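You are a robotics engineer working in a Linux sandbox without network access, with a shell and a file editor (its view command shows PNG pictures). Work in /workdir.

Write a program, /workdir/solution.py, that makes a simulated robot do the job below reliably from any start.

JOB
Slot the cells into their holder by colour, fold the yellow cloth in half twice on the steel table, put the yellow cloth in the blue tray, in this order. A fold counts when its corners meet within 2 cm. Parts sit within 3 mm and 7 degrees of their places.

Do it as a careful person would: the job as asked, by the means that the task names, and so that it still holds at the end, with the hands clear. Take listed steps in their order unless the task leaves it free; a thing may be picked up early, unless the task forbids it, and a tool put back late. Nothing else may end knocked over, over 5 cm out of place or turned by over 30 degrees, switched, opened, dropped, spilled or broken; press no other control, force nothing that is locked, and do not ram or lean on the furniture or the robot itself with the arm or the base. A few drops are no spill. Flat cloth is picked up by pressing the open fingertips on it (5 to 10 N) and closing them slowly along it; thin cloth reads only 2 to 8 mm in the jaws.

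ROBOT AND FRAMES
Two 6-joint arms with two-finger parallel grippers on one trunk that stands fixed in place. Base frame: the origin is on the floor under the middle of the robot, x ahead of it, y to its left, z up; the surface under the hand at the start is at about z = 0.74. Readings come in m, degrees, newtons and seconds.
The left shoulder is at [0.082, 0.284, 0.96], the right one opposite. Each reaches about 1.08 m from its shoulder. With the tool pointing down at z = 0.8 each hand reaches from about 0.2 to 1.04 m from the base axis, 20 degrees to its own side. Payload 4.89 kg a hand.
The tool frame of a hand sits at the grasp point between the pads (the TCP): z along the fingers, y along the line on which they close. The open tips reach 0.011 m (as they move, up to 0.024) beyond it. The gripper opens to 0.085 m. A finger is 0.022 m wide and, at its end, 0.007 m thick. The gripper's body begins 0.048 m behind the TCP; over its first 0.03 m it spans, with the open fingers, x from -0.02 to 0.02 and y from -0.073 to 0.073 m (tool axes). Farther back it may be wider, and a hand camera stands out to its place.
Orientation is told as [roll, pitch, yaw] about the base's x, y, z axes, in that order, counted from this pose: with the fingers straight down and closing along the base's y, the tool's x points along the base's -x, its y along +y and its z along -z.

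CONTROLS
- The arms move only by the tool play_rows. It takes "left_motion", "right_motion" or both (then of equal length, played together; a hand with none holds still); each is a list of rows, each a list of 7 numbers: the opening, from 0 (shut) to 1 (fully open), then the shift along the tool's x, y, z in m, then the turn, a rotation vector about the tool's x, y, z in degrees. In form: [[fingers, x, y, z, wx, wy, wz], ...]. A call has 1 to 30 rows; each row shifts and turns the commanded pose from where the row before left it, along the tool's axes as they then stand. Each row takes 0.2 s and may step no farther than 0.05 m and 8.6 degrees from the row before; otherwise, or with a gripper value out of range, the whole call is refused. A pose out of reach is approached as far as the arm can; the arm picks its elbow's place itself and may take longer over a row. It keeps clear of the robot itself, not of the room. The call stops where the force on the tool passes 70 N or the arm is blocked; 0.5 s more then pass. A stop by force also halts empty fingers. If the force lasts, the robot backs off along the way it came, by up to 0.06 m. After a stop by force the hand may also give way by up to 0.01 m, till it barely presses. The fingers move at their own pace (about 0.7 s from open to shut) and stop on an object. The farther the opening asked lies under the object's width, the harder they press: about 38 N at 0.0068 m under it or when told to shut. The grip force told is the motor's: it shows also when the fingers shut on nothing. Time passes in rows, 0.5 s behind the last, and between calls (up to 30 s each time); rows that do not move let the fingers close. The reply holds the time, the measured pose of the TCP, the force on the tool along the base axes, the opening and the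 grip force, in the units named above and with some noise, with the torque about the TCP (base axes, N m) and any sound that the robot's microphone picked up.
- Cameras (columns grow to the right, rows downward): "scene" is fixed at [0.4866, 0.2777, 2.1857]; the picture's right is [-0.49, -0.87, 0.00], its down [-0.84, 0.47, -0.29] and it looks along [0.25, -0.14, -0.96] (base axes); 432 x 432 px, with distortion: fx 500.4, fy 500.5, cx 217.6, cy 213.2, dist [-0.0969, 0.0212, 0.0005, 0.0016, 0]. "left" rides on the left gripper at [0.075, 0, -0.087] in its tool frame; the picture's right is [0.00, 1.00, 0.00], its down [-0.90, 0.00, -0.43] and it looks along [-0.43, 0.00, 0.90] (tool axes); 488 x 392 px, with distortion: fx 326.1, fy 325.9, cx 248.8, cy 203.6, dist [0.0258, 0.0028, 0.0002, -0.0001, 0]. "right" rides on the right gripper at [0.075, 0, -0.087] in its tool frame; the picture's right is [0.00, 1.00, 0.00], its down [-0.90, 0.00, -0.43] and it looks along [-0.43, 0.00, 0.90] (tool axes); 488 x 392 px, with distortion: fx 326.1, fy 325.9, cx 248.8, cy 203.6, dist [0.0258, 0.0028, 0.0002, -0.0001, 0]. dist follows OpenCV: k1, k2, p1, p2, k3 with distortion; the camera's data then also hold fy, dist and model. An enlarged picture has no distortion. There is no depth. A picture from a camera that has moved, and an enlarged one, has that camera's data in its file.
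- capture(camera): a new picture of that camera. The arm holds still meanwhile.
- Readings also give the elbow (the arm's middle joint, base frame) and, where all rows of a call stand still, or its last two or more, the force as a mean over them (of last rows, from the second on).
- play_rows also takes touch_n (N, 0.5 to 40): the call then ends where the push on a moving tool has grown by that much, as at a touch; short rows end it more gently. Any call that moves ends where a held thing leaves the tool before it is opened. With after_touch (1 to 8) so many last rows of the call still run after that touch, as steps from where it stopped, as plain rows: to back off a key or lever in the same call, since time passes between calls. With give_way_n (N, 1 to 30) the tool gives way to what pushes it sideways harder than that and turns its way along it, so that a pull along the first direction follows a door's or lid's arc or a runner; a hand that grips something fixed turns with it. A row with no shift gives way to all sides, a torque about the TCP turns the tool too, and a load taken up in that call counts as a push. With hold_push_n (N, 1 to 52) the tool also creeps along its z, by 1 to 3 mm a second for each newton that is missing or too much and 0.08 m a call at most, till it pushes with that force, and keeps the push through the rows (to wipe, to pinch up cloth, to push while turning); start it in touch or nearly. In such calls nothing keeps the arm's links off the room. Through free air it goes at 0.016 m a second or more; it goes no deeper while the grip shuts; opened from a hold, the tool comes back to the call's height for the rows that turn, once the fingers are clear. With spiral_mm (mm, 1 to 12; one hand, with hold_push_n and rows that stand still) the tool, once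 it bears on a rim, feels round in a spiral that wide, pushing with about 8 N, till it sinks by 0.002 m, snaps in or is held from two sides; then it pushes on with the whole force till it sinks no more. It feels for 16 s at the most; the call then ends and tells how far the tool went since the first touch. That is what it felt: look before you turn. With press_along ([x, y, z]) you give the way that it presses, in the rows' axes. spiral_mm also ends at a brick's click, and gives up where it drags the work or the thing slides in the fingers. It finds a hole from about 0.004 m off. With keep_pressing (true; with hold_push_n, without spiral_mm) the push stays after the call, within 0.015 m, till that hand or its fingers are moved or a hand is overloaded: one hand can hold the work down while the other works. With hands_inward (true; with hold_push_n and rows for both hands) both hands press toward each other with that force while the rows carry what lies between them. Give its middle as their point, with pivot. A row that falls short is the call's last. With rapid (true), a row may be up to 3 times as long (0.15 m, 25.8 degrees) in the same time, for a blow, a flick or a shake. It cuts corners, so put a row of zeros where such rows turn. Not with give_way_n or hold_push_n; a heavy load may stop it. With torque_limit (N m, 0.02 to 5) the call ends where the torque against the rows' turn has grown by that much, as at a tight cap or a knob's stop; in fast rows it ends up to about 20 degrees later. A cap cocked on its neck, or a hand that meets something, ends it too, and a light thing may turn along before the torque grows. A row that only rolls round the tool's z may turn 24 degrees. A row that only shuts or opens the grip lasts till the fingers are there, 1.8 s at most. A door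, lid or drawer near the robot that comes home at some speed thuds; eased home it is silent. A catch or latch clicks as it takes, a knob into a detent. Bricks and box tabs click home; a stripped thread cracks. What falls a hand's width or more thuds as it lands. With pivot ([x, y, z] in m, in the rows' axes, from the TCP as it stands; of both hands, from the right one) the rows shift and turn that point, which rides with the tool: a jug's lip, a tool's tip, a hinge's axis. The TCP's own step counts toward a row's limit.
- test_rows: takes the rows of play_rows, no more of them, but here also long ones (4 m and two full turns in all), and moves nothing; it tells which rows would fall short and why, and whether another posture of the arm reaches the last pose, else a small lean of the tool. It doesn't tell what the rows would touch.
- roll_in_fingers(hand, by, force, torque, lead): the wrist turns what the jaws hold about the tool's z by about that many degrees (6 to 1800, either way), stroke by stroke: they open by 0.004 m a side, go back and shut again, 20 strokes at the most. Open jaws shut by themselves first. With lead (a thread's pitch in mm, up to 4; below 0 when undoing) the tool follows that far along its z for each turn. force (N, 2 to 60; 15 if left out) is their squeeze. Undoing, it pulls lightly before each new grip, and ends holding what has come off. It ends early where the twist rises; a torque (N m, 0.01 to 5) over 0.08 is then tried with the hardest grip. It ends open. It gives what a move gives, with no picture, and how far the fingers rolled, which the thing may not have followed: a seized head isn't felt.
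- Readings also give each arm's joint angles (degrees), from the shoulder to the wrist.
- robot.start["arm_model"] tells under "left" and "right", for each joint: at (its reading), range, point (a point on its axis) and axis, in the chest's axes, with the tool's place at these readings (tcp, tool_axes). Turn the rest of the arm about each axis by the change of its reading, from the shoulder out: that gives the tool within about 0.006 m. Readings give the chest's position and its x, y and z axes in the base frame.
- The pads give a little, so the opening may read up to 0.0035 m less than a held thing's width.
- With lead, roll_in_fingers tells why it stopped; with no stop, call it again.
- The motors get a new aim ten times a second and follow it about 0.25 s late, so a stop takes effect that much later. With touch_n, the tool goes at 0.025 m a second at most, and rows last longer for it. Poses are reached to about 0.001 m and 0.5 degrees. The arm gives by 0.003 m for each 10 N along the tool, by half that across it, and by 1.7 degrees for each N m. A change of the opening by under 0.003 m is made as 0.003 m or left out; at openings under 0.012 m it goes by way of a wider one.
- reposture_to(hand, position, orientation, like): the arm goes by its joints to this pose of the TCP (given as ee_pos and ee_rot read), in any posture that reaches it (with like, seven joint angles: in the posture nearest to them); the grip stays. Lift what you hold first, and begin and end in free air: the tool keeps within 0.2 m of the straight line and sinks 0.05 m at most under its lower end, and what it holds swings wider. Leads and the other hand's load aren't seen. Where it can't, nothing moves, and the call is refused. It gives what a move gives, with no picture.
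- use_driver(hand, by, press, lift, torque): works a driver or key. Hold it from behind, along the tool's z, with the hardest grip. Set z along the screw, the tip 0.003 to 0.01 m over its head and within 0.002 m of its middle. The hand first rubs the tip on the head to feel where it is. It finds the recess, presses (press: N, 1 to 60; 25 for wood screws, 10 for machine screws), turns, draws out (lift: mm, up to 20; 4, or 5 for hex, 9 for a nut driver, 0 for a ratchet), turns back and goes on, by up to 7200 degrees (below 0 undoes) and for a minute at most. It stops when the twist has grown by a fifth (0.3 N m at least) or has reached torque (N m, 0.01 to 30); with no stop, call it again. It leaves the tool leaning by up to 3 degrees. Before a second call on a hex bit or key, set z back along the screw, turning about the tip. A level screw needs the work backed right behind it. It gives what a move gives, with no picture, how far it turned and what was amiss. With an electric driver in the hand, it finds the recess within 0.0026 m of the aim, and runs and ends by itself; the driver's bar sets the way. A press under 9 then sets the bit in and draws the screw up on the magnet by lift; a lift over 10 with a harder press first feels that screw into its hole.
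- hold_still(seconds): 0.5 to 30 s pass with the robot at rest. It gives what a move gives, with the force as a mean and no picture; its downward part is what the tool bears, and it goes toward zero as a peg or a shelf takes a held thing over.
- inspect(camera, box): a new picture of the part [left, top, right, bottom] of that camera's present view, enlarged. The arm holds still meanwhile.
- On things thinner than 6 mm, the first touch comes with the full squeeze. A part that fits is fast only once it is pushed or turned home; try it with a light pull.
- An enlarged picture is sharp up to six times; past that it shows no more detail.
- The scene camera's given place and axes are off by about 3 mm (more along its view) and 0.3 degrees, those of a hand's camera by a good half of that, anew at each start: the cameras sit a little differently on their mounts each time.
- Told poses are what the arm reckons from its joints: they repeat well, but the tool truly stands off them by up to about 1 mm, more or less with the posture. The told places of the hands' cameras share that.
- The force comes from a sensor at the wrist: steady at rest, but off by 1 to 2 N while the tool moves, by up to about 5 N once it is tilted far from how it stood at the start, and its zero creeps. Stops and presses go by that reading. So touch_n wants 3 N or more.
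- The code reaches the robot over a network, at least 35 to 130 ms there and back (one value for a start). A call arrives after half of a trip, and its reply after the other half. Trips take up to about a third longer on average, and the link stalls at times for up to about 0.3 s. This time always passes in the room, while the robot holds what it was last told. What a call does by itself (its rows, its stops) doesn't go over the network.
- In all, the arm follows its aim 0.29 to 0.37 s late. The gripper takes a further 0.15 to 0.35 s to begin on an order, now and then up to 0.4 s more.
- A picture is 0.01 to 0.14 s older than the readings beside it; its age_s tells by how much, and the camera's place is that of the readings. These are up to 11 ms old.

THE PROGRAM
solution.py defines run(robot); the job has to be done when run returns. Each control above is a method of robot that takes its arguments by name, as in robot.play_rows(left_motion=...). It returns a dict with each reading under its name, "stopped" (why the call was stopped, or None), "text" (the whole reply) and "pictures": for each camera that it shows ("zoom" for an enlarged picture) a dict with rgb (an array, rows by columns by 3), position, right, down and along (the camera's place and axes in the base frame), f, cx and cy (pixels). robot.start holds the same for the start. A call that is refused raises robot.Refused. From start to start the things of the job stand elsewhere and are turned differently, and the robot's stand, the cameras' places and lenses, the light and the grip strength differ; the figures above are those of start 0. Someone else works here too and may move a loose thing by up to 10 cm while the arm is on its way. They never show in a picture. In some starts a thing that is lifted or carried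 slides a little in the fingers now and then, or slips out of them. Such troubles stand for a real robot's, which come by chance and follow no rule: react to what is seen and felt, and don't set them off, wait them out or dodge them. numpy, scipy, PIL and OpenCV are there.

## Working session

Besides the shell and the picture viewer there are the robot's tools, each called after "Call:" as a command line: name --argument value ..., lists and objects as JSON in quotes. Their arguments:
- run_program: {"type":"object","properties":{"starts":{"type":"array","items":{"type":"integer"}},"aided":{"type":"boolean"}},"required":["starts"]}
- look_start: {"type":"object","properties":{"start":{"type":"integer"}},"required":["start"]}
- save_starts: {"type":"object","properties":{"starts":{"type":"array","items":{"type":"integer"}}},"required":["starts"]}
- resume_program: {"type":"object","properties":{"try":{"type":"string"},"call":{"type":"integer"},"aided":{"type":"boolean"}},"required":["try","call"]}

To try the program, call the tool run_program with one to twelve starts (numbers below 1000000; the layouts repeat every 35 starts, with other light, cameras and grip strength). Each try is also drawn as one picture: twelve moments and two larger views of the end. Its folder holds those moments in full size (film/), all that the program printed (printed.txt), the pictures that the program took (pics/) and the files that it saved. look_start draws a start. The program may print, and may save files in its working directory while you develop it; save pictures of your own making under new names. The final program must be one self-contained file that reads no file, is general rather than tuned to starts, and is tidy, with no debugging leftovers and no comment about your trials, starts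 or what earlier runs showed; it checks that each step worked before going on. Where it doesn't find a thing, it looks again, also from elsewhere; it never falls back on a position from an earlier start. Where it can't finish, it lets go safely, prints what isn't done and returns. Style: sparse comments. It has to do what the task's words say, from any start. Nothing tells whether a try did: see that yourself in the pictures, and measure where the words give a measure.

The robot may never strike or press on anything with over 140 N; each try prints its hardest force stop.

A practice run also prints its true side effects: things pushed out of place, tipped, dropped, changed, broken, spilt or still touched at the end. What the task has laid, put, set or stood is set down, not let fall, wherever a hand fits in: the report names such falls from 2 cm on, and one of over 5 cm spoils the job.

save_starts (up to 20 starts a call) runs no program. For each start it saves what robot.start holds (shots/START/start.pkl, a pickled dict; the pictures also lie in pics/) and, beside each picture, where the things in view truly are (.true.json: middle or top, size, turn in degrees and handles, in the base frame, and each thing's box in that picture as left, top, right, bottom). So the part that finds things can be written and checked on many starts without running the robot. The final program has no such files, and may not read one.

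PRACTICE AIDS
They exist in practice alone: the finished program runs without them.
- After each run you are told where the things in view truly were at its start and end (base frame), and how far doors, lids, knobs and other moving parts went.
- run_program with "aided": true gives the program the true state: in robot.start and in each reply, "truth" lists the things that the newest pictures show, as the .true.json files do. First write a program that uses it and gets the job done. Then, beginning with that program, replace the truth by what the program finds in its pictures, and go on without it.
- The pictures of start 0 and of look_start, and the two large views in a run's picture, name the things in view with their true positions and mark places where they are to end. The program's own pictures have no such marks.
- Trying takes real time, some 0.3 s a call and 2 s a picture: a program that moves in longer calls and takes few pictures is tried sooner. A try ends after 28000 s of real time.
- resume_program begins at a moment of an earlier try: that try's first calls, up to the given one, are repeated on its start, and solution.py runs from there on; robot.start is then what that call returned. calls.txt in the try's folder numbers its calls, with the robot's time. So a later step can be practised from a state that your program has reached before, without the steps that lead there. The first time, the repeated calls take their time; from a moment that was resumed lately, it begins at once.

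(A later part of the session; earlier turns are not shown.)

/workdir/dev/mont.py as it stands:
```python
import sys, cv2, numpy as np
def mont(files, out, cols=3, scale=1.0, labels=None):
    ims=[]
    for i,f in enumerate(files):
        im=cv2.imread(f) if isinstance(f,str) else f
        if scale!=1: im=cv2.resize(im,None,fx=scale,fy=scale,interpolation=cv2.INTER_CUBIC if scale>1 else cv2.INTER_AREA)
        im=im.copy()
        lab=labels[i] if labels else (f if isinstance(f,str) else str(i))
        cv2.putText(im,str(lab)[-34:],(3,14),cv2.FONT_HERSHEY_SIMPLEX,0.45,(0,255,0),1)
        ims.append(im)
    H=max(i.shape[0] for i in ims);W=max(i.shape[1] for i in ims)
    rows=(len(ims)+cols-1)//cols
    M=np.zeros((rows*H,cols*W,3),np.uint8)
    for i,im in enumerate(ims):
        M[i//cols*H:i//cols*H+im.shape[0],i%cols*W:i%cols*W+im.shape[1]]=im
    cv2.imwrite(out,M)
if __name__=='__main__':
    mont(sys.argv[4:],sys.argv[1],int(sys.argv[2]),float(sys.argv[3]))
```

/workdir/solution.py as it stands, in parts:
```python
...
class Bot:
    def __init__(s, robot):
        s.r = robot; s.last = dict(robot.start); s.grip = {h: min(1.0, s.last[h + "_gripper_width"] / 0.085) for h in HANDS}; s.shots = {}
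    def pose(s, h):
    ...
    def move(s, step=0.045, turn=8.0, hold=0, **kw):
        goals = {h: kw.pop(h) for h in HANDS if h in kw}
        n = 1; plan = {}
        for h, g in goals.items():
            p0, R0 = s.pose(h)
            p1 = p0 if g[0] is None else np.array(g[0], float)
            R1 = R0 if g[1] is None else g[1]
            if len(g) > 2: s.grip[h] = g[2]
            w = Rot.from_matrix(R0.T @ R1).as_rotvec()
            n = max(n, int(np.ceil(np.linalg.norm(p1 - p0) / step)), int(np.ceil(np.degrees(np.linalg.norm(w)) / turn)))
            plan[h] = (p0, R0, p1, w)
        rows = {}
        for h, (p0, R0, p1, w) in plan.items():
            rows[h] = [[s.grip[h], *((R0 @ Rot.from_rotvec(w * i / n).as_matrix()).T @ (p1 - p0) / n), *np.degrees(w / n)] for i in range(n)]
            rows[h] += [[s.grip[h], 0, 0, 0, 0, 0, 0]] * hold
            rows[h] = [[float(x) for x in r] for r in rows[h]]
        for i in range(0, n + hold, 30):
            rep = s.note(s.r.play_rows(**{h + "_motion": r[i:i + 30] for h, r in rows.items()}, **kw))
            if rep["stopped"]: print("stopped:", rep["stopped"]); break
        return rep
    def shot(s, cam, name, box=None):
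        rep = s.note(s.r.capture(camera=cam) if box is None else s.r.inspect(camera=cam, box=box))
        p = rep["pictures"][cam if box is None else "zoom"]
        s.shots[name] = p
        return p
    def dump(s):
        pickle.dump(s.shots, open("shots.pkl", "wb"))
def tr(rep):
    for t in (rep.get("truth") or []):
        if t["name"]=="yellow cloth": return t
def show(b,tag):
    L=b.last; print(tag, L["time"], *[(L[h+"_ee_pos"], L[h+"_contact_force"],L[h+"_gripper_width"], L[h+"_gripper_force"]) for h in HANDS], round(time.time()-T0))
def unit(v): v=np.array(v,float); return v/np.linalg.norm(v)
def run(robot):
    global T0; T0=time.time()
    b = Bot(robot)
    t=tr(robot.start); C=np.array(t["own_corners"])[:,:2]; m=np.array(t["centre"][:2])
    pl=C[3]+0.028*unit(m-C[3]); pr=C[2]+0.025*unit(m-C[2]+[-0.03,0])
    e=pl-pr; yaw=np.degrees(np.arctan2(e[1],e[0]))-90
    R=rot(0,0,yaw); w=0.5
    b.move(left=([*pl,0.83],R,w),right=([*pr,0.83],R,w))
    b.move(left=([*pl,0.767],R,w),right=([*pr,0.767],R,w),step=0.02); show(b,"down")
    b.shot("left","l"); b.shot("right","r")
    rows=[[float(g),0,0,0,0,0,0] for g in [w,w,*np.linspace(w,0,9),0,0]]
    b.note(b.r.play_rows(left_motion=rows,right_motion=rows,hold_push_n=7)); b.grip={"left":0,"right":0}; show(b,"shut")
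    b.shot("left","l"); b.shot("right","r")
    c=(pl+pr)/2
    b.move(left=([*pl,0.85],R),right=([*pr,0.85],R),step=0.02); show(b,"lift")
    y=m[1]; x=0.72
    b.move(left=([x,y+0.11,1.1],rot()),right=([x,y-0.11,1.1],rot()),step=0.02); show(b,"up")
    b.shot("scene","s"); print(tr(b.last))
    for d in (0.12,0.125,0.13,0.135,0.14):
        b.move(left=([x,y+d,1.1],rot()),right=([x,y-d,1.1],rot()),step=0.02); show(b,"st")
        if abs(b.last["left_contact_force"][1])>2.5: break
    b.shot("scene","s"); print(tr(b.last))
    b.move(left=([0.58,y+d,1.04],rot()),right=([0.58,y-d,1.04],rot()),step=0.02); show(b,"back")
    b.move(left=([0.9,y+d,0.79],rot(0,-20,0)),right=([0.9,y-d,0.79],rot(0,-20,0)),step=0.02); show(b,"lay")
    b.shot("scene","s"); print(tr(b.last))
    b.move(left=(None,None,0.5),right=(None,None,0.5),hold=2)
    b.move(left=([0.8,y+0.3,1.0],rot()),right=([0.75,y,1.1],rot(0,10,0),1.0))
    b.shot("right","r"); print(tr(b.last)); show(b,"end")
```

View /workdir/view/a.png

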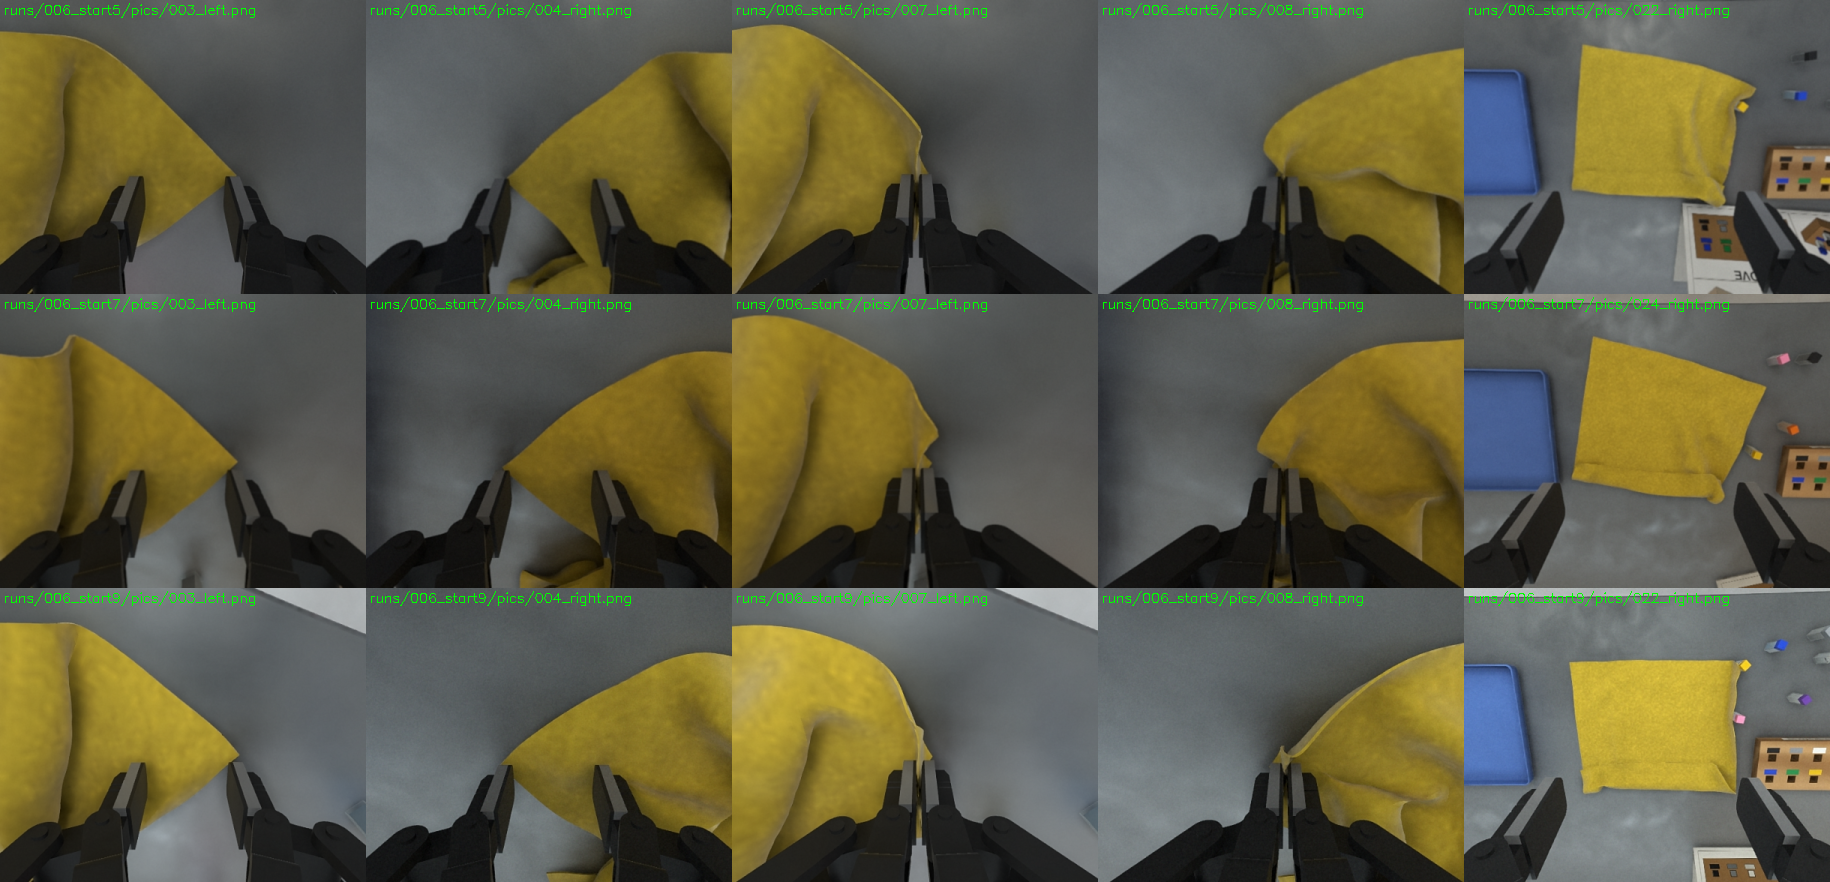

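View /workdir/runs/006_start7/film.png

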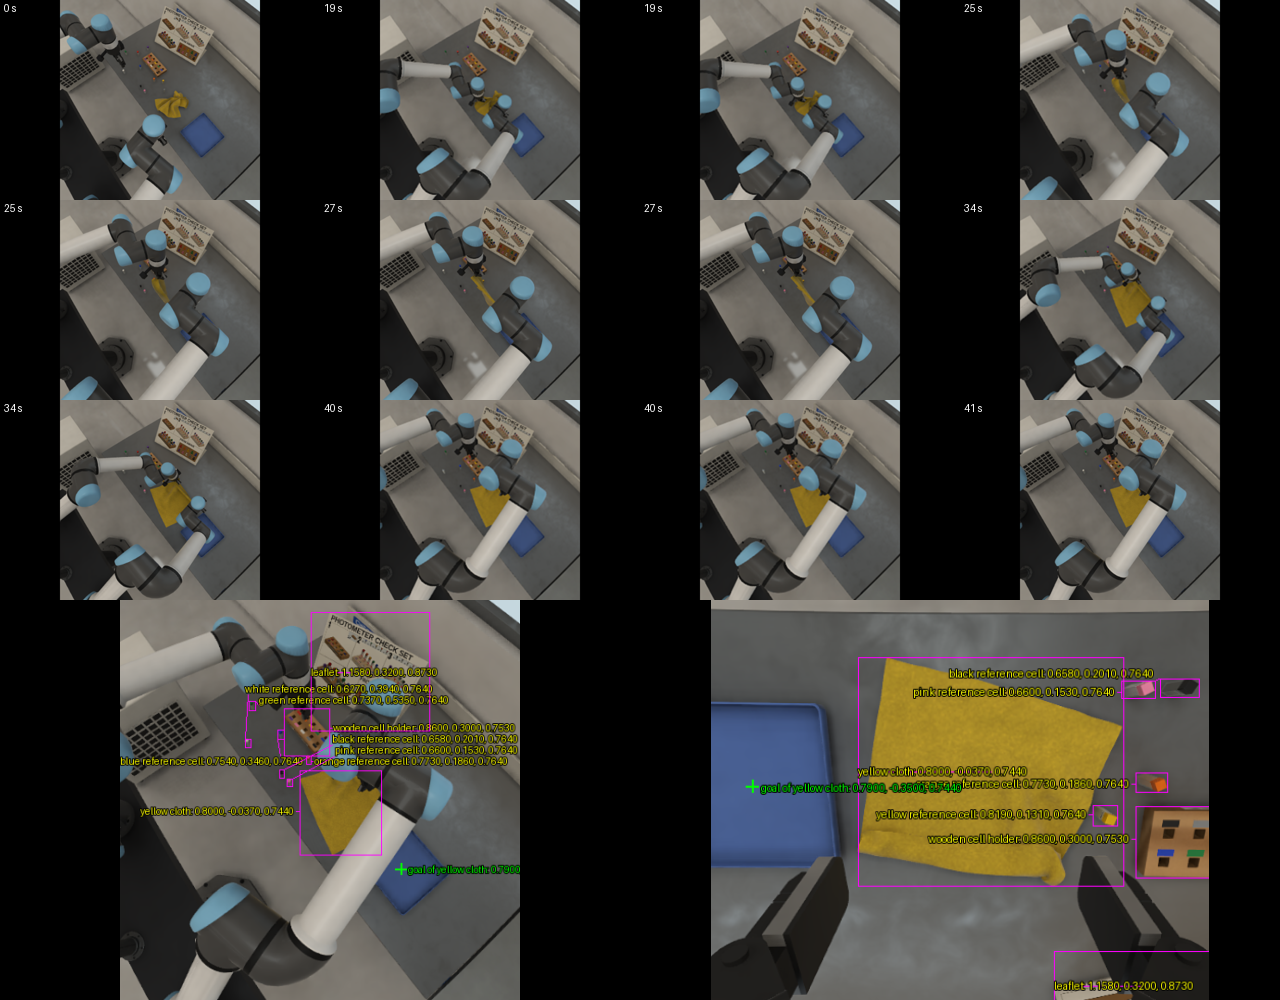

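```bash
cd /workdir; pip list 2>/dev/null | head -40; cat > dev/lib1.py <<'E'
import time, pickle
import cv2
import numpy as np
from scipy.spatial.transform import Rotation as Rot
np.set_printoptions(precision=4, suppress=True, linewidth=200)
DOWN = np.diag([-1.0, 1.0, -1.0])
HANDS = ("left", "right")
TOP=0.74; TIP=0.0245
LOG=[]
T0=time.time()
def log(*a):
    with open("log.txt","a") as f: print(*a,file=f)
def unit(v): v=np.array(v,float); return v/np.linalg.norm(v)
def rot(roll=0, pitch=0, yaw=0):
    return Rot.from_euler("xyz", [roll, pitch, yaw], degrees=True).as_matrix() @ DOWN
def tipped(p,R):
    """TCP for the lowest part of the tips at p."""
    drop=0.011*abs(R[2,0])
    return np.array(p,float)-R[:,2]*TIP+[0,0,drop]
class Bot:
    def __init__(s, robot):
        s.r = robot; s.last = dict(robot.start); s.grip = {h: (0.0 if s.last[h+"_gripper_force"]>10 else min(1.0, s.last[h + "_gripper_width"] / 0.085)) for h in HANDS}; s.shots = {}
    def pose(s, h):
        return np.array(s.last[h + "_ee_pos"]), rot(*s.last[h + "_ee_rot"])
    def note(s, rep):
        s.last.update(rep); return rep
    def path(s, ways, step=0.045, turn=8.0, hold=0, **kw):
        """ways: list of {hand:(p,R[,grip])} ; optional key step"""
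        hands=[h for h in HANDS if any(h in w for w in ways)]
        at={h:s.pose(h) for h in hands}; rows={h:[] for h in hands}
        for way in ways:
            n=way.get("rows",1); plan={}
            for h in hands:
                p0,R0=at[h]; g=way.get(h,(None,None))
                p1 = p0 if g[0] is None else np.array(g[0], float)
                R1 = R0 if g[1] is None else g[1]
                if len(g) > 2: s.grip[h] = g[2]
                w = Rot.from_matrix(R0.T @ R1).as_rotvec()
                n = max(n, int(np.ceil(np.linalg.norm(p1 - p0) / way.get("step",step))), int(np.ceil(np.degrees(np.linalg.norm(w)) / turn)))
                plan[h] = (p0, R0, p1, w); at[h]=(p1,R1)
            for h, (p0, R0, p1, w) in plan.items():
                rows[h] += [[float(x) for x in [s.grip[h], *((R0 @ Rot.from_rotvec(w * i / n).as_matrix()).T @ (p1 - p0) / n), *np.degrees(w / n)]] for i in range(n)]
        for h in hands: rows[h] += [[float(s.grip[h]), 0, 0, 0, 0, 0, 0]] * hold
        for i in range(0, len(rows[hands[0]]), 30):
            rep = s.note(s.r.play_rows(**{h + "_motion": r[i:i + 30] for h, r in rows.items()}, **kw))
            if rep["stopped"]: log("stopped:", rep["stopped"][:110]); break
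        for h in hands:
            e=np.linalg.norm(s.pose(h)[0]-at[h][0])
            if e>0.005 and not rep["stopped"]: log("SHORT",h,round(e,4),rep["text"][:200].replace("\n"," | "))
        return rep
    def move(s, step=0.045, turn=8.0, hold=0, **kw):
        way={h: kw.pop(h) for h in HANDS if h in kw}
        return s.path([way],step,turn,hold,**kw)
    def shot(s, cam, name=None, box=None):
        rep = s.note(s.r.capture(camera=cam) if box is None else s.r.inspect(camera=cam, box=box))
        p = rep["pictures"][cam if box is None else "zoom"]
        if name: s.shots[name] = p
        return p
    def dump(s):
        pickle.dump(s.shots, open("shots.pkl", "wb"))
    def show(b,tag):
        L=b.last; log(tag, L["time"], *[(L[h+"_ee_pos"], L[h+"_contact_force"],L[h+"_gripper_width"], L[h+"_gripper_force"]) for h in HANDS], round(time.time()-T0))
    def truth(b,name="yellow cloth"):
        for t in (b.last.get("truth") or []):
            if t["name"]==name: return t
    def pinch(b,spots,w=0.042,press=7,n=8):
        """spots {hand:(xy,R)}"""
        g=w/0.085
        b.path([{h:(tipped([*xy,TOP+0.06],R),R,g) for h,(xy,R) in spots.items()},
                {**{h:(tipped([*xy,TOP+0.002],R),R,g) for h,(xy,R) in spots.items()},"step":0.02}]); b.show("down")
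        rows=[[float(x),0,0,0,0,0,0] for x in [g,*np.linspace(g,0,n),0,0]]
        b.note(b.r.play_rows(**{h+"_motion":rows for h in spots},hold_push_n=press))
        for h in spots: b.grip[h]=0
        b.show("shut")
    def stretch(b,force=2.0,most=0.08):
        for i in range(int(most/0.006)):
            (pl,_),(pr,_)=b.pose("left"),b.pose("right"); u=unit(pl-pr)
            f=(np.array(b.last["right_contact_force"])-b.last["left_contact_force"])@u/2
            if f>force: break
            d=0.006 if f<0.7 else 0.002
            b.move(left=(pl+d*u,None),right=(pr-d*u,None))
        b.show("stretched")
        return np.linalg.norm(b.pose("left")[0]-b.pose("right")[0])
def corners(b):
    t=b.truth(); C=np.array(t["own_corners"]); 
    log("cloth",C.tolist(),"open",t["lies_open"],"top",t["top_z"],{k:v for k,v in t.items() if k not in("name","own_corners","corners","lies_open","top_z","centre")})
    return C
def survey(b,E,Y,x=0.12,z=1.08):
    b.move(left=([E+0.05,Y+0.33,1.0],rot()),right=([E+x,Y-0.04,z],rot(0,8,0),1.0))
    b.shot("right")
    return corners(b)
E
cat > dev/e4.py <<'E'
def run(robot):
    b = Bot(robot)
    tray=b.truth("cel tray")["top"]; E=tray[0]-0.21; Y=tray[1]+0.34; y=Y-0.04
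    t=b.truth(); C=np.array(t["own_corners"])[:,:2]; m=np.array(t["centre"][:2])
    pl=C[3]+0.028*unit(m-C[3]); pr=C[2]+0.025*unit(m-C[2]+[-0.03,0])
    e=pl-pr; yaw=np.degrees(np.arctan2(e[1],e[0]))-90
    R=rot(0,0,yaw)
    b.pinch({"left":(pl,R),"right":(pr,R)})
    b.path([dict(left=([*pl,0.85],R),right=([*pr,0.85],R),step=0.025),dict(left=([E+0.05,y+0.115,1.1],rot()),right=([E+0.05,y-0.115,1.1],rot()))],step=0.035); b.show("up")
    d=b.stretch()/2
    def both(x,z,R,d,R2=None,**k): return dict(left=(tipped([x,y+d,z],R),R),right=(tipped([x,y-d,z],R if R2 is None else R2),R if R2 is None else R2),**k)
    Rt=rot(0,-25,0)
    b.path([both(E-0.06,1.08,rot(),d),both(E-0.06,0.92,rot(),d),both(E+0.12,0.82,Rt,d,step=0.03),both(E+0.31,0.75,Rt,d,step=0.03)]); b.show("laid")
    b.path([dict(left=(None,None,0.4),right=(None,None,0.4),rows=3),both(E+0.31,0.85,Rt,d)])
    C=survey(b,E,Y)[:,:2]
    L=np.linalg.norm(C[0]-C[1]); log("L",L)
    v=unit(C[0]-C[1]); u=np.array([v[1],-v[0]])
    pl=C[0]+u*L/2-v*0.016; pr=C[1]+u*L/2+v*0.016
    yaw=np.degrees(np.arctan2(u[1],u[0]))
    Rl=rot(0,0,yaw-90); Rr=rot(0,0,yaw+90)
    b.move(left=([pl[0],pl[1],0.9],Rl,0.5),right=([pr[0],pr[1],0.9],Rr,0.5))
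    b.pinch({"left":(pl,Rl),"right":(pr,Rr)})
    b.shot("left"); b.shot("right")
    d=L/2-0.02
    Rl2,Rr2=rot(0,0,-90),rot(0,0,90)
    b.path([dict(left=([*pl,0.80],Rl),right=([*pr,0.80],Rr),step=0.015),dict(left=([*pl,0.95],Rl),right=([*pr,0.95],Rr),step=0.03),both(E-0.04,0.93,Rl2,d,Rr2)],step=0.035); b.show("up")
    d=b.stretch()/2
    b.shot("scene"); corners(b)
    b.path([both(E-0.04,0.84,Rl2,d,Rr2),both(E+0.08,0.78,Rl2,d,Rr2),both(E+0.19,0.748,Rl2,d,Rr2)],step=0.025); b.show("laid")
    b.shot("scene"); corners(b)
    b.path([dict(left=(None,None,0.25),right=(None,None,0.25),rows=3),both(E+0.19,0.85,Rl2,d,Rr2,step=0.03)])
    C=survey(b,E,Y,0.1,0.98)
    print("gap",(C[3]-C[0]).round(3),(C[2]-C[1]).round(3))
E
cat dev/lib1.py dev/e4.py > solution.py
```

```text
(no output)
```

Call:
run_program --starts '[1,9,11,22,30,8]' --aided true

```text
start 1: the program ran to its end; ended at 52 s after 24 calls; force stops 0; side effects: none; picture: runs/007_start1/film.png
truly, at the start (base frame, m): red reference cell middle [0.859, 0.511, 0.764], turned 95.0 degrees; orange reference cell middle [0.67, 0.192, 0.764], turned 160.0 degrees; yellow reference cell middle [0.74, 0.27, 0.764], turned -51.0 degrees; green reference cell middle [0.722, 0.491, 0.764], turned -72.0 degrees; blue reference cell middle [0.627, 0.205, 0.764], turned 122.0 degrees; purple reference cell middle [0.672, 0.29, 0.764], turned 136.0 degrees; pink reference cell middle [0.86, 0.135, 0.764], turned -57.0 degrees; white reference cell middle [0.689, 0.461, 0.764], turned 90.0 degrees; black reference cell middle [0.633, 0.253, 0.764], turned 58.0 degrees; yellow cloth middle [0.759, -0.023, 0.758], its own corners [[0.753, 0.042, 0.742], [0.835, -0.063, 0.741], [0.778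, -0.127, 0.741], [0.608, 0.02, 0.741]], 31% lying open; steel table top [0.974, -0.01, 0.74], turned -90.0 degrees; cel tray top [0.79, -0.35, 0.744], turned -90.0 degrees; wooden cell holder middle [0.86, 0.3, 0.753], turned -90.0 degrees; blue tray middle [0.79, -0.35, 0.751], turned -90.0 degrees
truly, at the end (base frame, m): red reference cell middle [0.859, 0.511, 0.764], turned 95.0 degrees; orange reference cell middle [0.67, 0.192, 0.764], turned 160.0 degrees; pink reference cell middle [0.86, 0.135, 0.764], turned -57.0 degrees; grey reference cell middle [0.757, 0.228, 0.764], turned -155.0 degrees; yellow cloth middle [0.706, -0.054, 0.742], its own corners [[0.631, 0.105, 0.743], [0.631, -0.209, 0.742], [0.633, -0.212, 0.741], [0.636, 0.102, 0.742]], 52% lying open; steel table top [0.974, -0.01, 0.74], turned -90.0 degrees; wooden cell holder middle [0.86, 0.3, 0.753], turned -90.0 degrees; blue tray middle [0.79, -0.35, 0.751], turned -90.0 degrees
gap [ 0.005 -0.003 -0.001] [ 0.002 -0.003 -0.001]

start 9: the program ran to its end; ended at 49 s after 21 calls; force stops 0; side effects: none; picture: runs/007_start9/film.png
truly, at the start (base frame, m): red reference cell middle [0.762, 0.387, 0.764], turned 150.0 degrees; orange reference cell middle [0.721, 0.317, 0.764], turned -127.0 degrees; yellow reference cell middle [0.682, 0.049, 0.764], turned -44.0 degrees; green reference cell middle [0.611, 0.241, 0.764], turned -164.0 degrees; blue reference cell middle [0.653, 0.101, 0.764], turned -112.0 degrees; purple reference cell middle [0.737, 0.151, 0.764], turned 129.0 degrees; pink reference cell middle [0.768, 0.049, 0.764], turned 81.0 degrees; white reference cell middle [0.672, 0.185, 0.764], turned 38.0 degrees; grey reference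 cell middle [0.635, 0.168, 0.764], turned 136.0 degrees; black reference cell middle [0.707, 0.237, 0.764], turned -127.0 degrees; yellow cloth middle [0.75, -0.092, 0.758], its own corners [[0.778, -0.056, 0.741], [0.801, -0.164, 0.741], [0.725, -0.211, 0.741], [0.64, 0.015, 0.742]], 31% lying open; steel table top [0.974, -0.11, 0.74], turned -90.0 degrees; cel tray top [0.79, -0.45, 0.744], turned -90.0 degrees; blue tray middle [0.79, -0.45, 0.751], turned -90.0 degrees; wooden cell holder middle [0.86, 0.2, 0.753], turned -90.0 degrees
truly, at the end (base frame, m): orange reference cell middle [0.721, 0.317, 0.764], turned -127.0 degrees; yellow reference cell middle [0.682, 0.049, 0.764], turned -44.0 degrees; green reference cell middle [0.611, 0.241, 0.764], turned -164.0 degrees; blue reference cell middle [0.653, 0.101, 0.764], turned -112.0 degrees; purple reference cell middle [0.737, 0.151, 0.764], turned 129.0 degrees; pink reference cell middle [0.768, 0.049, 0.764], turned 81.0 degrees; white reference cell middle [0.672, 0.185, 0.764], turned 38.0 degrees; grey reference cell middle [0.635, 0.168, 0.764], turned 136.0 degrees; black reference cell middle [0.707, 0.237, 0.764], turned -127.0 degrees; yellow cloth middle [0.707, -0.149, 0.742], its own corners [[0.63, 0.008, 0.745], [0.634, -0.307, 0.743], [0.637, -0.308, 0.741], [0.634, 0.005, 0.742]], 51% lying open; steel table top [0.974, -0.11, 0.74], turned -90.0 degrees; wooden cell holder middle [0.86, 0.2, 0.753], turned -90.0 degrees; blue tray middle [0.79, -0.45, 0.751], turned -90.0 degrees
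gap [ 0.004 -0.003 -0.003] [ 0.003 -0.001 -0.002]

start 11: the program ran to its end; ended at 58 s after 24 calls; force stops 0; side effects: none; picture: runs/007_start11/film.png
truly, at the start (base frame, m): red reference cell middle [0.801, 0.476, 0.764], turned 172.0 degrees; orange reference cell middle [0.693, 0.227, 0.764], turned -113.0 degrees; yellow reference cell middle [0.792, 0.177, 0.764], turned 60.0 degrees; green reference cell middle [0.667, 0.537, 0.764], turned 4.0 degrees; blue reference cell middle [0.679, 0.189, 0.764], turned 63.0 degrees; purple reference cell middle [0.784, 0.389, 0.764], turned -13.0 degrees; pink reference cell middle [0.831, 0.222, 0.764], turned 136.0 degrees; white reference cell middle [0.719, 0.462, 0.764], turned 177.0 degrees; grey reference cell middle [0.617, 0.285, 0.764], turned 158.0 degrees; black reference cell middle [0.722, 0.263, 0.764], turned -155.0 degrees; yellow cloth middle [0.753, -0.034, 0.758], its own corners [[0.757, 0.004, 0.741], [0.83, -0.068, 0.741], [0.763, -0.16, 0.741], [0.598, 0.015, 0.741]], 32% lying open; steel table top [0.974, 0.04, 0.74], turned -90.0 degrees; cel tray top [0.79, -0.3, 0.744], turned -90.0 degrees; wooden cell holder middle [0.86, 0.35, 0.753], turned -90.0 degrees; blue tray middle [0.79, -0.3, 0.751], turned -90.0 degrees
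truly, at the end (base frame, m): orange reference cell middle [0.693, 0.227, 0.764], turned -113.0 degrees; yellow reference cell middle [0.792, 0.177, 0.764], turned 60.0 degrees; blue reference cell middle [0.679, 0.189, 0.764], turned 63.0 degrees; pink reference cell middle [0.831, 0.222, 0.764], turned 136.0 degrees; grey reference cell middle [0.617, 0.285, 0.764], turned 158.0 degrees; black reference cell middle [0.722, 0.263, 0.764], turned -155.0 degrees; yellow cloth middle [0.708, -0.002, 0.742], its own corners [[0.634, 0.156, 0.745], [0.633, -0.157, 0.742], [0.636, -0.156, 0.741], [0.637, 0.153, 0.743]], 53% lying open; steel table top [0.974, 0.04, 0.74], turned -90.0 degrees; wooden cell holder middle [0.86, 0.35, 0.753], turned -90.0 degrees; blue tray middle [0.79, -0.3, 0.751], turned -90.0 degrees
gap [ 0.003 -0.003 -0.002] [ 0.003  0.001 -0.001]

start 22: the program ran to its end; ended at 51 s after 24 calls; force stops 0; side effects: none; picture: runs/007_start22/film.png
truly, at the start (base frame, m): red reference cell middle [0.676, 0.312, 0.764], turned -23.0 degrees; orange reference cell middle [0.712, 0.326, 0.764], turned 180.0 degrees; yellow reference cell middle [0.634, 0.057, 0.764], turned 162.0 degrees; green reference cell middle [0.615, 0.319, 0.764], turned 74.0 degrees; blue reference cell middle [0.735, 0.098, 0.764], turned 173.0 degrees; purple reference cell middle [0.812, 0.331, 0.764], turned 47.0 degrees; pink reference cell middle [0.775, 0.238, 0.764], turned 105.0 degrees; white reference cell middle [0.665, 0.204, 0.764], turned -66.0 degrees; grey reference cell middle [0.729, 0.156, 0.764], turned -41.0 degrees; black reference cell middle [0.688, 0.174, 0.764], turned -7.0 degrees; yellow cloth middle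 [0.757, -0.149, 0.759], its own corners [[0.75, -0.098, 0.741], [0.844, -0.176, 0.741], [0.798, -0.243, 0.741], [0.607, -0.095, 0.741]], 31% lying open; steel table top [0.974, -0.11, 0.74], turned -90.0 degrees; cel tray top [0.79, -0.45, 0.744], turned -90.0 degrees
truly, at the end (base frame, m): yellow reference cell middle [0.634, 0.057, 0.764], turned 162.0 degrees; blue reference cell middle [0.735, 0.098, 0.764], turned 173.0 degrees; purple reference cell middle [0.812, 0.331, 0.764], turned 47.0 degrees; grey reference cell middle [0.729, 0.156, 0.764], turned -41.0 degrees; yellow cloth middle [0.704, -0.15, 0.742], its own corners [[0.632, 0.008, 0.747], [0.63, -0.304, 0.741], [0.633, -0.306, 0.741], [0.633, 0.007, 0.745]], 50% lying open; steel table top [0.974, -0.11, 0.74], turned -90.0 degrees; wooden cell holder middle [0.86, 0.2, 0.753], turned -90.0 degrees; blue tray middle [0.79, -0.45, 0.751], turned -90.0 degrees
gap [ 0.001 -0.001 -0.002] [ 0.003 -0.002  0.   ]

start 30: the program ran to its end; ended at 59 s after 24 calls; force stops 0; side effects: none; picture: runs/007_start30/film.png
truly, at the start (base frame, m): red reference cell middle [0.795, 0.471, 0.764], turned -98.0 degrees; orange reference cell middle [0.72, 0.402, 0.764], turned -87.0 degrees; yellow reference cell middle [0.715, 0.219, 0.764], turned 64.0 degrees; green reference cell middle [0.782, 0.41, 0.764], turned -73.0 degrees; blue reference cell middle [0.672, 0.116, 0.764], turned 22.0 degrees; purple reference cell middle [0.643, 0.262, 0.764], turned 134.0 degrees; pink reference cell middle [0.682, 0.189, 0.764], turned -79.0 degrees; white reference cell middle [0.639, 0.427, 0.764], turned 79.0 degrees; grey reference cell middle [0.701, 0.273, 0.764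], turned 78.0 degrees; black reference cell middle [0.78, 0.294, 0.764], turned 90.0 degrees; yellow cloth middle [0.734, 0.006, 0.756], its own corners [[0.748, 0.035, 0.741], [0.796, -0.049, 0.741], [0.747, -0.101, 0.741], [0.6, 0.092, 0.741]], 32% lying open; steel table top [0.974, -0.01, 0.74], turned -90.0 degrees; cel tray top [0.79, -0.35, 0.744], turned -90.0 degrees; wooden cell holder middle [0.86, 0.3, 0.753], turned -90.0 degrees
truly, at the end (base frame, m): red reference cell middle [0.795, 0.471, 0.764], turned -98.0 degrees; orange reference cell middle [0.72, 0.402, 0.764], turned -87.0 degrees; yellow reference cell middle [0.715, 0.219, 0.764], turned 64.0 degrees; green reference cell middle [0.782, 0.41, 0.764], turned -73.0 degrees; blue reference cell middle [0.703, 0.127, 0.746], turned -24.0 degrees; purple reference cell middle [0.643, 0.262, 0.764], turned 134.0 degrees; pink reference cell middle [0.682, 0.189, 0.764], turned -79.0 degrees; white reference cell middle [0.639, 0.427, 0.764], turned 79.0 degrees; grey reference cell middle [0.701, 0.273, 0.764], turned 78.0 degrees; black reference cell middle [0.78, 0.294, 0.764], turned 90.0 degrees; yellow cloth middle [0.707, -0.048, 0.742], its own corners [[0.631, 0.109, 0.745], [0.633, -0.205, 0.741], [0.635, -0.207, 0.741], [0.633, 0.104, 0.743]], 52% lying open; steel table top [0.974, -0.01, 0.74], turned -90.0 degrees; cel tray top [0.79, -0.35, 0.744], turned -90.0 degrees; wooden cell holder middle [0.86, 0.3, 0.753], turned -90.0 degrees; blue tray middle [0.79, -0.35, 0.751], turned -90.0 degrees
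gap [ 0.002 -0.005 -0.002] [ 0.002 -0.002  0.   ]

start 8: the program ran to its end; ended at 58 s after 25 calls; force stops 0; side effects: none; picture: runs/007_start8/film.png
truly, at the start (base frame, m): red reference cell middle [0.803, 0.427, 0.764], turned 156.0 degrees; orange reference cell middle [0.752, 0.428, 0.764], turned -100.0 degrees; yellow reference cell middle [0.933, 0.158, 0.764], turned 152.0 degrees; green reference cell middle [0.764, 0.565, 0.764], turned -6.0 degrees; blue reference cell middle [0.773, 0.133, 0.764], turned -29.0 degrees; purple reference cell middle [0.715, 0.301, 0.764], turned -58.0 degrees; pink reference cell middle [0.709, 0.16, 0.764], turned -106.0 degrees; white reference cell middle [0.677, 0.289, 0.764], turned 68.0 degrees; grey reference cell middle [0.829, 0.229, 0.764], turned -24.0 degrees; black reference cell middle [0.739, 0.267, 0.764], turned -91.0 degrees; yellow cloth middle [0.805, -0.027, 0.758], its own corners [[0.823, 0.016, 0.741], [0.852, -0.103, 0.741], [0.755, -0.136, 0.741], [0.722, 0.098, 0.744]], 32% lying open; steel table top [1.024, -0.01, 0.74], turned -90.0 degrees; cel tray top [0.84, -0.35, 0.744], turned -90.0 degrees; wooden cell holder middle [0.91, 0.3, 0.753], turned -90.0 degrees
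truly, at the end (base frame, m): red reference cell middle [0.803, 0.427, 0.764], turned 156.0 degrees; orange reference cell middle [0.752, 0.428, 0.764], turned -100.0 degrees; yellow reference cell middle [0.933, 0.158, 0.764], turned 152.0 degrees; blue reference cell middle [0.773, 0.133, 0.764], turned -29.0 degrees; purple reference cell middle [0.715, 0.301, 0.764], turned -58.0 degrees; pink reference cell middle [0.709, 0.16, 0.764], turned -106.0 degrees; white reference cell middle [0.677, 0.289, 0.764], turned 68.0 degrees; grey reference cell middle [0.829, 0.229, 0.764], turned -24.0 degrees; black reference cell middle [0.739, 0.267, 0.764], turned -91.0 degrees; yellow cloth middle [0.756, -0.053, 0.742], its own corners [[0.683, 0.105, 0.753], [0.683, -0.21, 0.743], [0.686, -0.21, 0.741], [0.686, 0.1, 0.749]], 53% lying open; steel table top [1.024, -0.01, 0.74], turned -90.0 degrees; wooden cell holder middle [0.91, 0.3, 0.753], turned -90.0 degrees; blue tray middle [0.84, -0.35, 0.751], turned -90.0 degrees
gap [ 0.003 -0.005 -0.004] [ 0.003  0.    -0.002]
```

```bash
cd /workdir; F=""; for s in 1 22 8; do P=runs/007_start$s/pics; F="$F $(ls $P/*.png | grep -v 000_ | grep -v scene)"; done;  python3 dev/mont.py view/a.png 4 0.8 $F; cut -c1-200 runs/007_start22/log.txt; grep -h "^L " runs/007*/log.txt; cat runs/007_start22/calls.txt | tr '\n' ';'
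```

```text
down 3.1 ([0.6328, -0.1046, 0.7669], [0.4, 0.2, 0.2], 0.0424, 0.0) ([0.7829, -0.223, 0.767], [0.1, 0.1, 0.1], 0.0424, 0.1) 7
shut 6.6 ([0.6334, -0.1054, 0.7649], [0.9, 0.6, 7.3], 0.0023, 23.6) ([0.7835, -0.223, 0.7657], [0.8, 0.4, 7.5], 0.0021, 23.7) 23
up 9.9 ([0.6302, -0.0332, 1.0958], [0.9, 0.0, -0.1], 0.0023, 24.1) ([0.6319, -0.2643, 1.0978], [0.5, 0.9, -0.6], 0.0021, 23.8) 44
stretched 11.7 ([0.6308, -0.0258, 1.0968], [0.6, -2.9, -0.1], 0.0023, 23.8) ([0.6321, -0.2715, 1.0977], [0.5, 3.2, 0.0], 0.0021, 24.3) 51
laid 16.6 ([0.8786, -0.0275, 0.7772], [0.9, -3.2, 0.2], 0.0023, 23.9) ([0.8778, -0.274, 0.7769], [-0.6, 3.3, 0.4], 0.0021, 23.5) 79
cloth [[0.664, 0.039, 0.743], [0.634, -0.276, 0.741], [0.874, -0.296, 0.747], [0.871, -0.001, 0.743]] open 0.77 top 0.763 {}
L 0.3164253466459348
down 27.7 ([0.8199, 0.0077, 0.7661], [0.5, 0.0, 0.2], 0.0424, 0.0) ([0.7926, -0.275, 0.7663], [0.7, 0.0, 0.1], 0.0424, 0.0) 105
shut 32.0 ([0.8206, 0.0069, 0.7648], [-0.4, 0.3, 6.7], 0.0023, 23.8) ([0.793, -0.2747, 0.7658], [2.0, 0.4, 6.8], 0.0023, 24.2) 121
up 36.5 ([0.5399, -0.0105, 0.9499], [0.5, 0.0, -0.7], 0.0023, 23.5) ([0.54, -0.2883, 0.9509], [0.8, 0.0, -0.4], 0.0023, 23.9) 140
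stretched 40.2 ([0.54, 0.0062, 0.9504], [0.9, -3.8, -0.4], 0.0023, 24.1) ([0.54, -0.3045, 0.9502], [0.4, 4.6, -0.5], 0.0023, 24.2) 152
cloth [[0.531, 0.009, 0.786], [0.542, -0.299, 0.786], [0.556, -0.3, 0.79], [0.557, 0.004, 0.792]] open 0.07 top 0.942 {}
laid 44.0 ([0.7689, 0.0056, 0.7723], [-0.3, -5.1, 0.6], 0.0023, 24.1) ([0.7687, -0.3059, 0.7721], [-0.8, 4.8, 0.5], 0.0023, 23.2) 166
cloth [[0.631, 0.01, 0.747], [0.63, -0.303, 0.741], [0.633, -0.305, 0.741], [0.633, 0.008, 0.745]] open 0.47 top 0.764 {}
cloth [[0.632, 0.008, 0.747], [0.63, -0.304, 0.741], [0.633, -0.306, 0.741], [0.633, 0.007, 0.745]] open 0.5 top 0.751 {}
L 0.31703942972444293
L 0.31740352865083277
L 0.3164253466459348
L 0.31170819687650186
L 0.31583856635946156
L 0.3120032051117424
1 3.1 s play_rows;2 6.6 s play_rows;3 9.9 s play_rows;4 10.8 s play_rows;5 11.7 s play_rows;6 16.6 s play_rows;7 19.3 s play_rows;8 21.8 s play_rows;9 21.9 s capture;10 25.8 s play_rows;11 27.7 s play_rows;12 32.0 s play_rows;13 32.0 s capture;14 32.1 s capture;15 36.5 s play_rows;16 37.5 s play_rows;17 39.3 s play_rows;18 40.2 s play_rows;19 40.3 s capture;20 44.0 s play_rows;21 44.1 s capture;22 47.4 s play_rows;23 50.5 s play_rows;24 50.6 s capture;
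```

View /workdir/view/a.png

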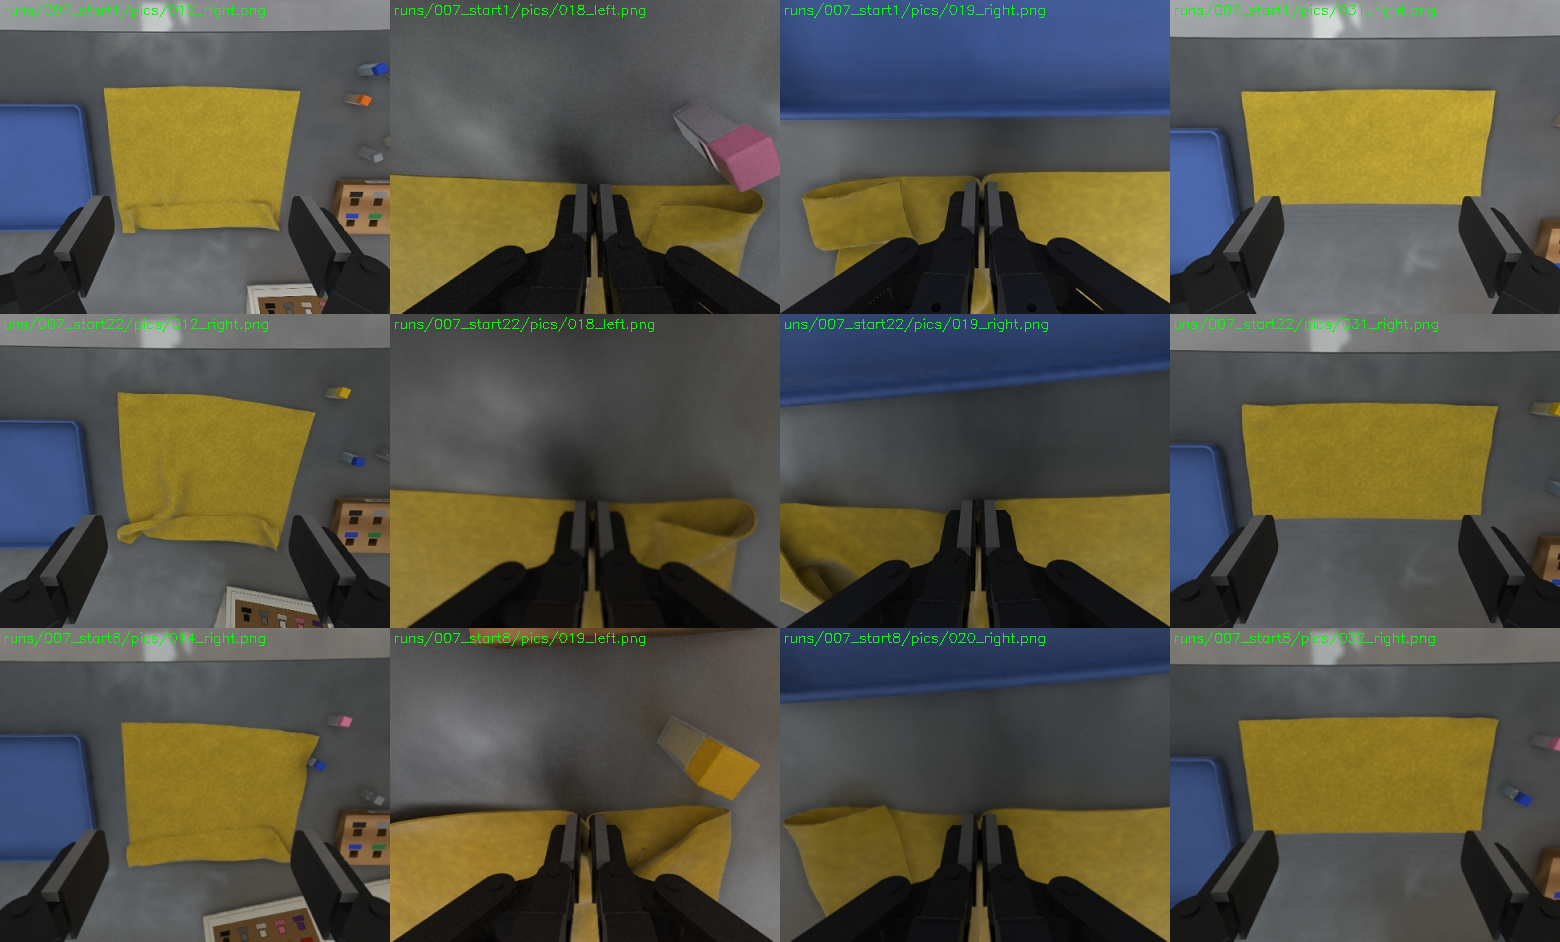

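```bash
cd /workdir; cat > dev/e5.py <<'E'
def lean(yaw,tilt):
    """tilt>0: wrist leans toward the camera side"""
    return rot(0,-tilt,yaw)
def gaps(C):
    D=np.linalg.norm(C[:,None]-C[None],axis=2); return round(D.max(),4)
def run(robot):
    b = Bot(robot)
    tray=b.truth("cel tray")["top"]; E=tray[0]-0.21; Y=tray[1]+0.34; y=Y-0.04
    t=b.truth(); C=np.array(t["own_corners"])[:,:2]; m=np.array(t["centre"][:2])
    var=int(round(m[0]*1000))
    pl=C[3]+0.028*unit(m-C[3]); pr=C[2]+0.025*unit(m-C[2]+[-0.03,0])
    e=pl-pr; yaw=np.degrees(np.arctan2(e[1],e[0]))-90
    R=rot(0,0,yaw)
    b.pinch({"left":(pl,R),"right":(pr,R)})
    b.path([dict(left=([*pl,0.85],R),right=([*pr,0.85],R),step=0.025),dict(left=([E+0.05,y+0.115,1.1],rot()),right=([E+0.05,y-0.115,1.1],rot()))],step=0.035); b.show("up")
    d=b.stretch()/2
    def both(x,z,R,d,R2=None,**k): return dict(left=(tipped([x,y+d,z],R),R),right=(tipped([x,y-d,z],R if R2 is None else R2),R if R2 is None else R2),**k)
    Rt=rot(0,-25,0)
    b.path([both(E-0.06,1.08,rot(),d),both(E-0.06,0.92,rot(),d),both(E+0.12,0.82,Rt,d,step=0.03),both(E+0.29,0.75,Rt,d,step=0.03)]); b.show("laid")
    b.path([dict(left=(None,None,0.4),right=(None,None,0.4),rows=3),both(E+0.29,0.85,Rt,d)])
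    C=survey(b,E,Y)[:,:2]
    L=np.linalg.norm(C[0]-C[1]); log("L",L)
    v=unit(C[0]-C[1]); u=np.array([v[1],-v[0]])
    pl=C[0]+u*L/2-v*0.016; pr=C[1]+u*L/2+v*0.016
    yaw=np.degrees(np.arctan2(u[1],u[0]))
    Rl=rot(0,0,yaw-90); Rr=rot(0,0,yaw+90)
    b.move(left=([pl[0],pl[1],0.9],Rl,0.5),right=([pr[0],pr[1],0.9],Rr,0.5))
    b.pinch({"left":(pl,Rl),"right":(pr,Rr)})
    d=L/2-0.012
    Rl2,Rr2=rot(0,0,-90),rot(0,0,90)
    b.path([dict(left=([*pl,0.80],Rl),right=([*pr,0.80],Rr),step=0.015),dict(left=([*pl,0.95],Rl),right=([*pr,0.95],Rr),step=0.03),both(E-0.04,0.93,Rl2,d,Rr2)],step=0.035); b.show("up")
    b.path([both(E-0.04,0.84,Rl2,d,Rr2),both(E+0.08,0.78,Rl2,d,Rr2),both(E+0.17,0.748,Rl2,d,Rr2)],step=0.025); b.show("laid")
    b.path([dict(left=(None,None,0.25),right=(None,None,0.25),rows=3),both(E+0.17,0.85,Rl2,d,Rr2,step=0.03)])
    C=survey(b,E,Y,0.1,0.98)
    print("gap",(C[3]-C[0]).round(3),(C[2]-C[1]).round(3))
    C=C[:,:2]
    inset=[0.006,0.014][var%2]; w=[0.042,0.055][var//2%2]; print("inset",inset,"w",w)
    mid=C.mean(0); v=unit(C[0]+C[3]-C[1]-C[2]); u=np.array([v[1],-v[0]]); yaw=np.degrees(np.arctan2(u[1],u[0]))
    pr=mid+u*inset; pl=mid+u*(0.155-0.012)
    Rr=lean(yaw,15); Rl=lean(yaw-180,5)
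    b.path([dict(left=([E+0.12,Y+0.2,0.95],rot(0,0,-90),0.5),right=([pr[0]-0.03,pr[1]-0.1,0.9],Rr,0.5)),dict(left=([pl[0],pl[1]+0.1,0.9],Rl))])
    b.pinch({"left":(pl,Rl),"right":(pr,Rr)},w=w,n=10)
    b.shot("left"); b.shot("right")
    d=np.linalg.norm(pl-pr)/2+0.002
    def pair(c,z,a,**k):
        u=np.array([np.cos(np.radians(a)),np.sin(np.radians(a))]); f=(a-yaw)/(90-yaw)
        Rl=lean(a-180,5+5*f); Rr=lean(a,15-5*f)
        return dict(left=(tipped([*(c+u*d),z],Rl),Rl),right=(tipped([*(c-u*d),z],Rr),Rr),**k)
    c=(pl+pr)/2; c2=np.array([E-0.04,y])
    b.path([pair(c,0.78,yaw,step=0.015),pair(c,0.93,yaw,step=0.03)]); b.show("up")
    b.shot("scene"); corners(b)
    b.path([pair(c+(c2-c)*f,0.93,yaw+(90-yaw)*f) for f in np.linspace(0,1,7)[1:]],step=0.03); b.show("turned")
    b.path([pair(c2,0.84,90),pair(c2+[0.12,0],0.78,90),pair(c2+[0.22,0],0.75,90)],step=0.025); b.show("laid")
    b.path([dict(left=(None,None,0.3),right=(None,None,0.3),rows=3),pair(c2+[0.22,0],0.85,90,step=0.03)])
    C=survey(b,E,Y,0.1,0.95); print("gap2",gaps(C),C.tolist())
    t=b.truth(); K=np.array(t["corners"])[:,:2]; p=np.array([K[:,0].max()-0.016,t["centre"][1]])
    R=rot(0,0,90)
    b.move(right=([*p,0.88],R,0.5))
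    b.pinch({"right":(p,R)},w=0.05); b.shot("right")
    b.path([dict(right=([*p,0.80],R),step=0.015),dict(right=([*p,0.97],R),step=0.03)]); b.show("up")
    b.shot("scene"); corners(b)
    x0,y0=tray[:2]
    b.path([dict(right=([x0-0.09,y0,0.97],R)),dict(right=([x0-0.08,y0,0.925],R)),dict(right=([x0-0.01,y0,0.86],R),step=0.02),dict(right=([x0+0.075,y0,0.78],R),step=0.02)],step=0.035); b.show("laid")
    b.path([dict(right=(None,None,0.3),rows=3),dict(right=([x0+0.075,y0,0.86],R),step=0.03),dict(right=([x0-0.03,y0,0.96],rot(),1))])
    b.shot("right"); C=corners(b); print("gap3",gaps(C),(C-[x0,y0,0]).round(3).tolist())
E
cat dev/lib1.py dev/e5.py > solution.py
```

```text
(no output)
```

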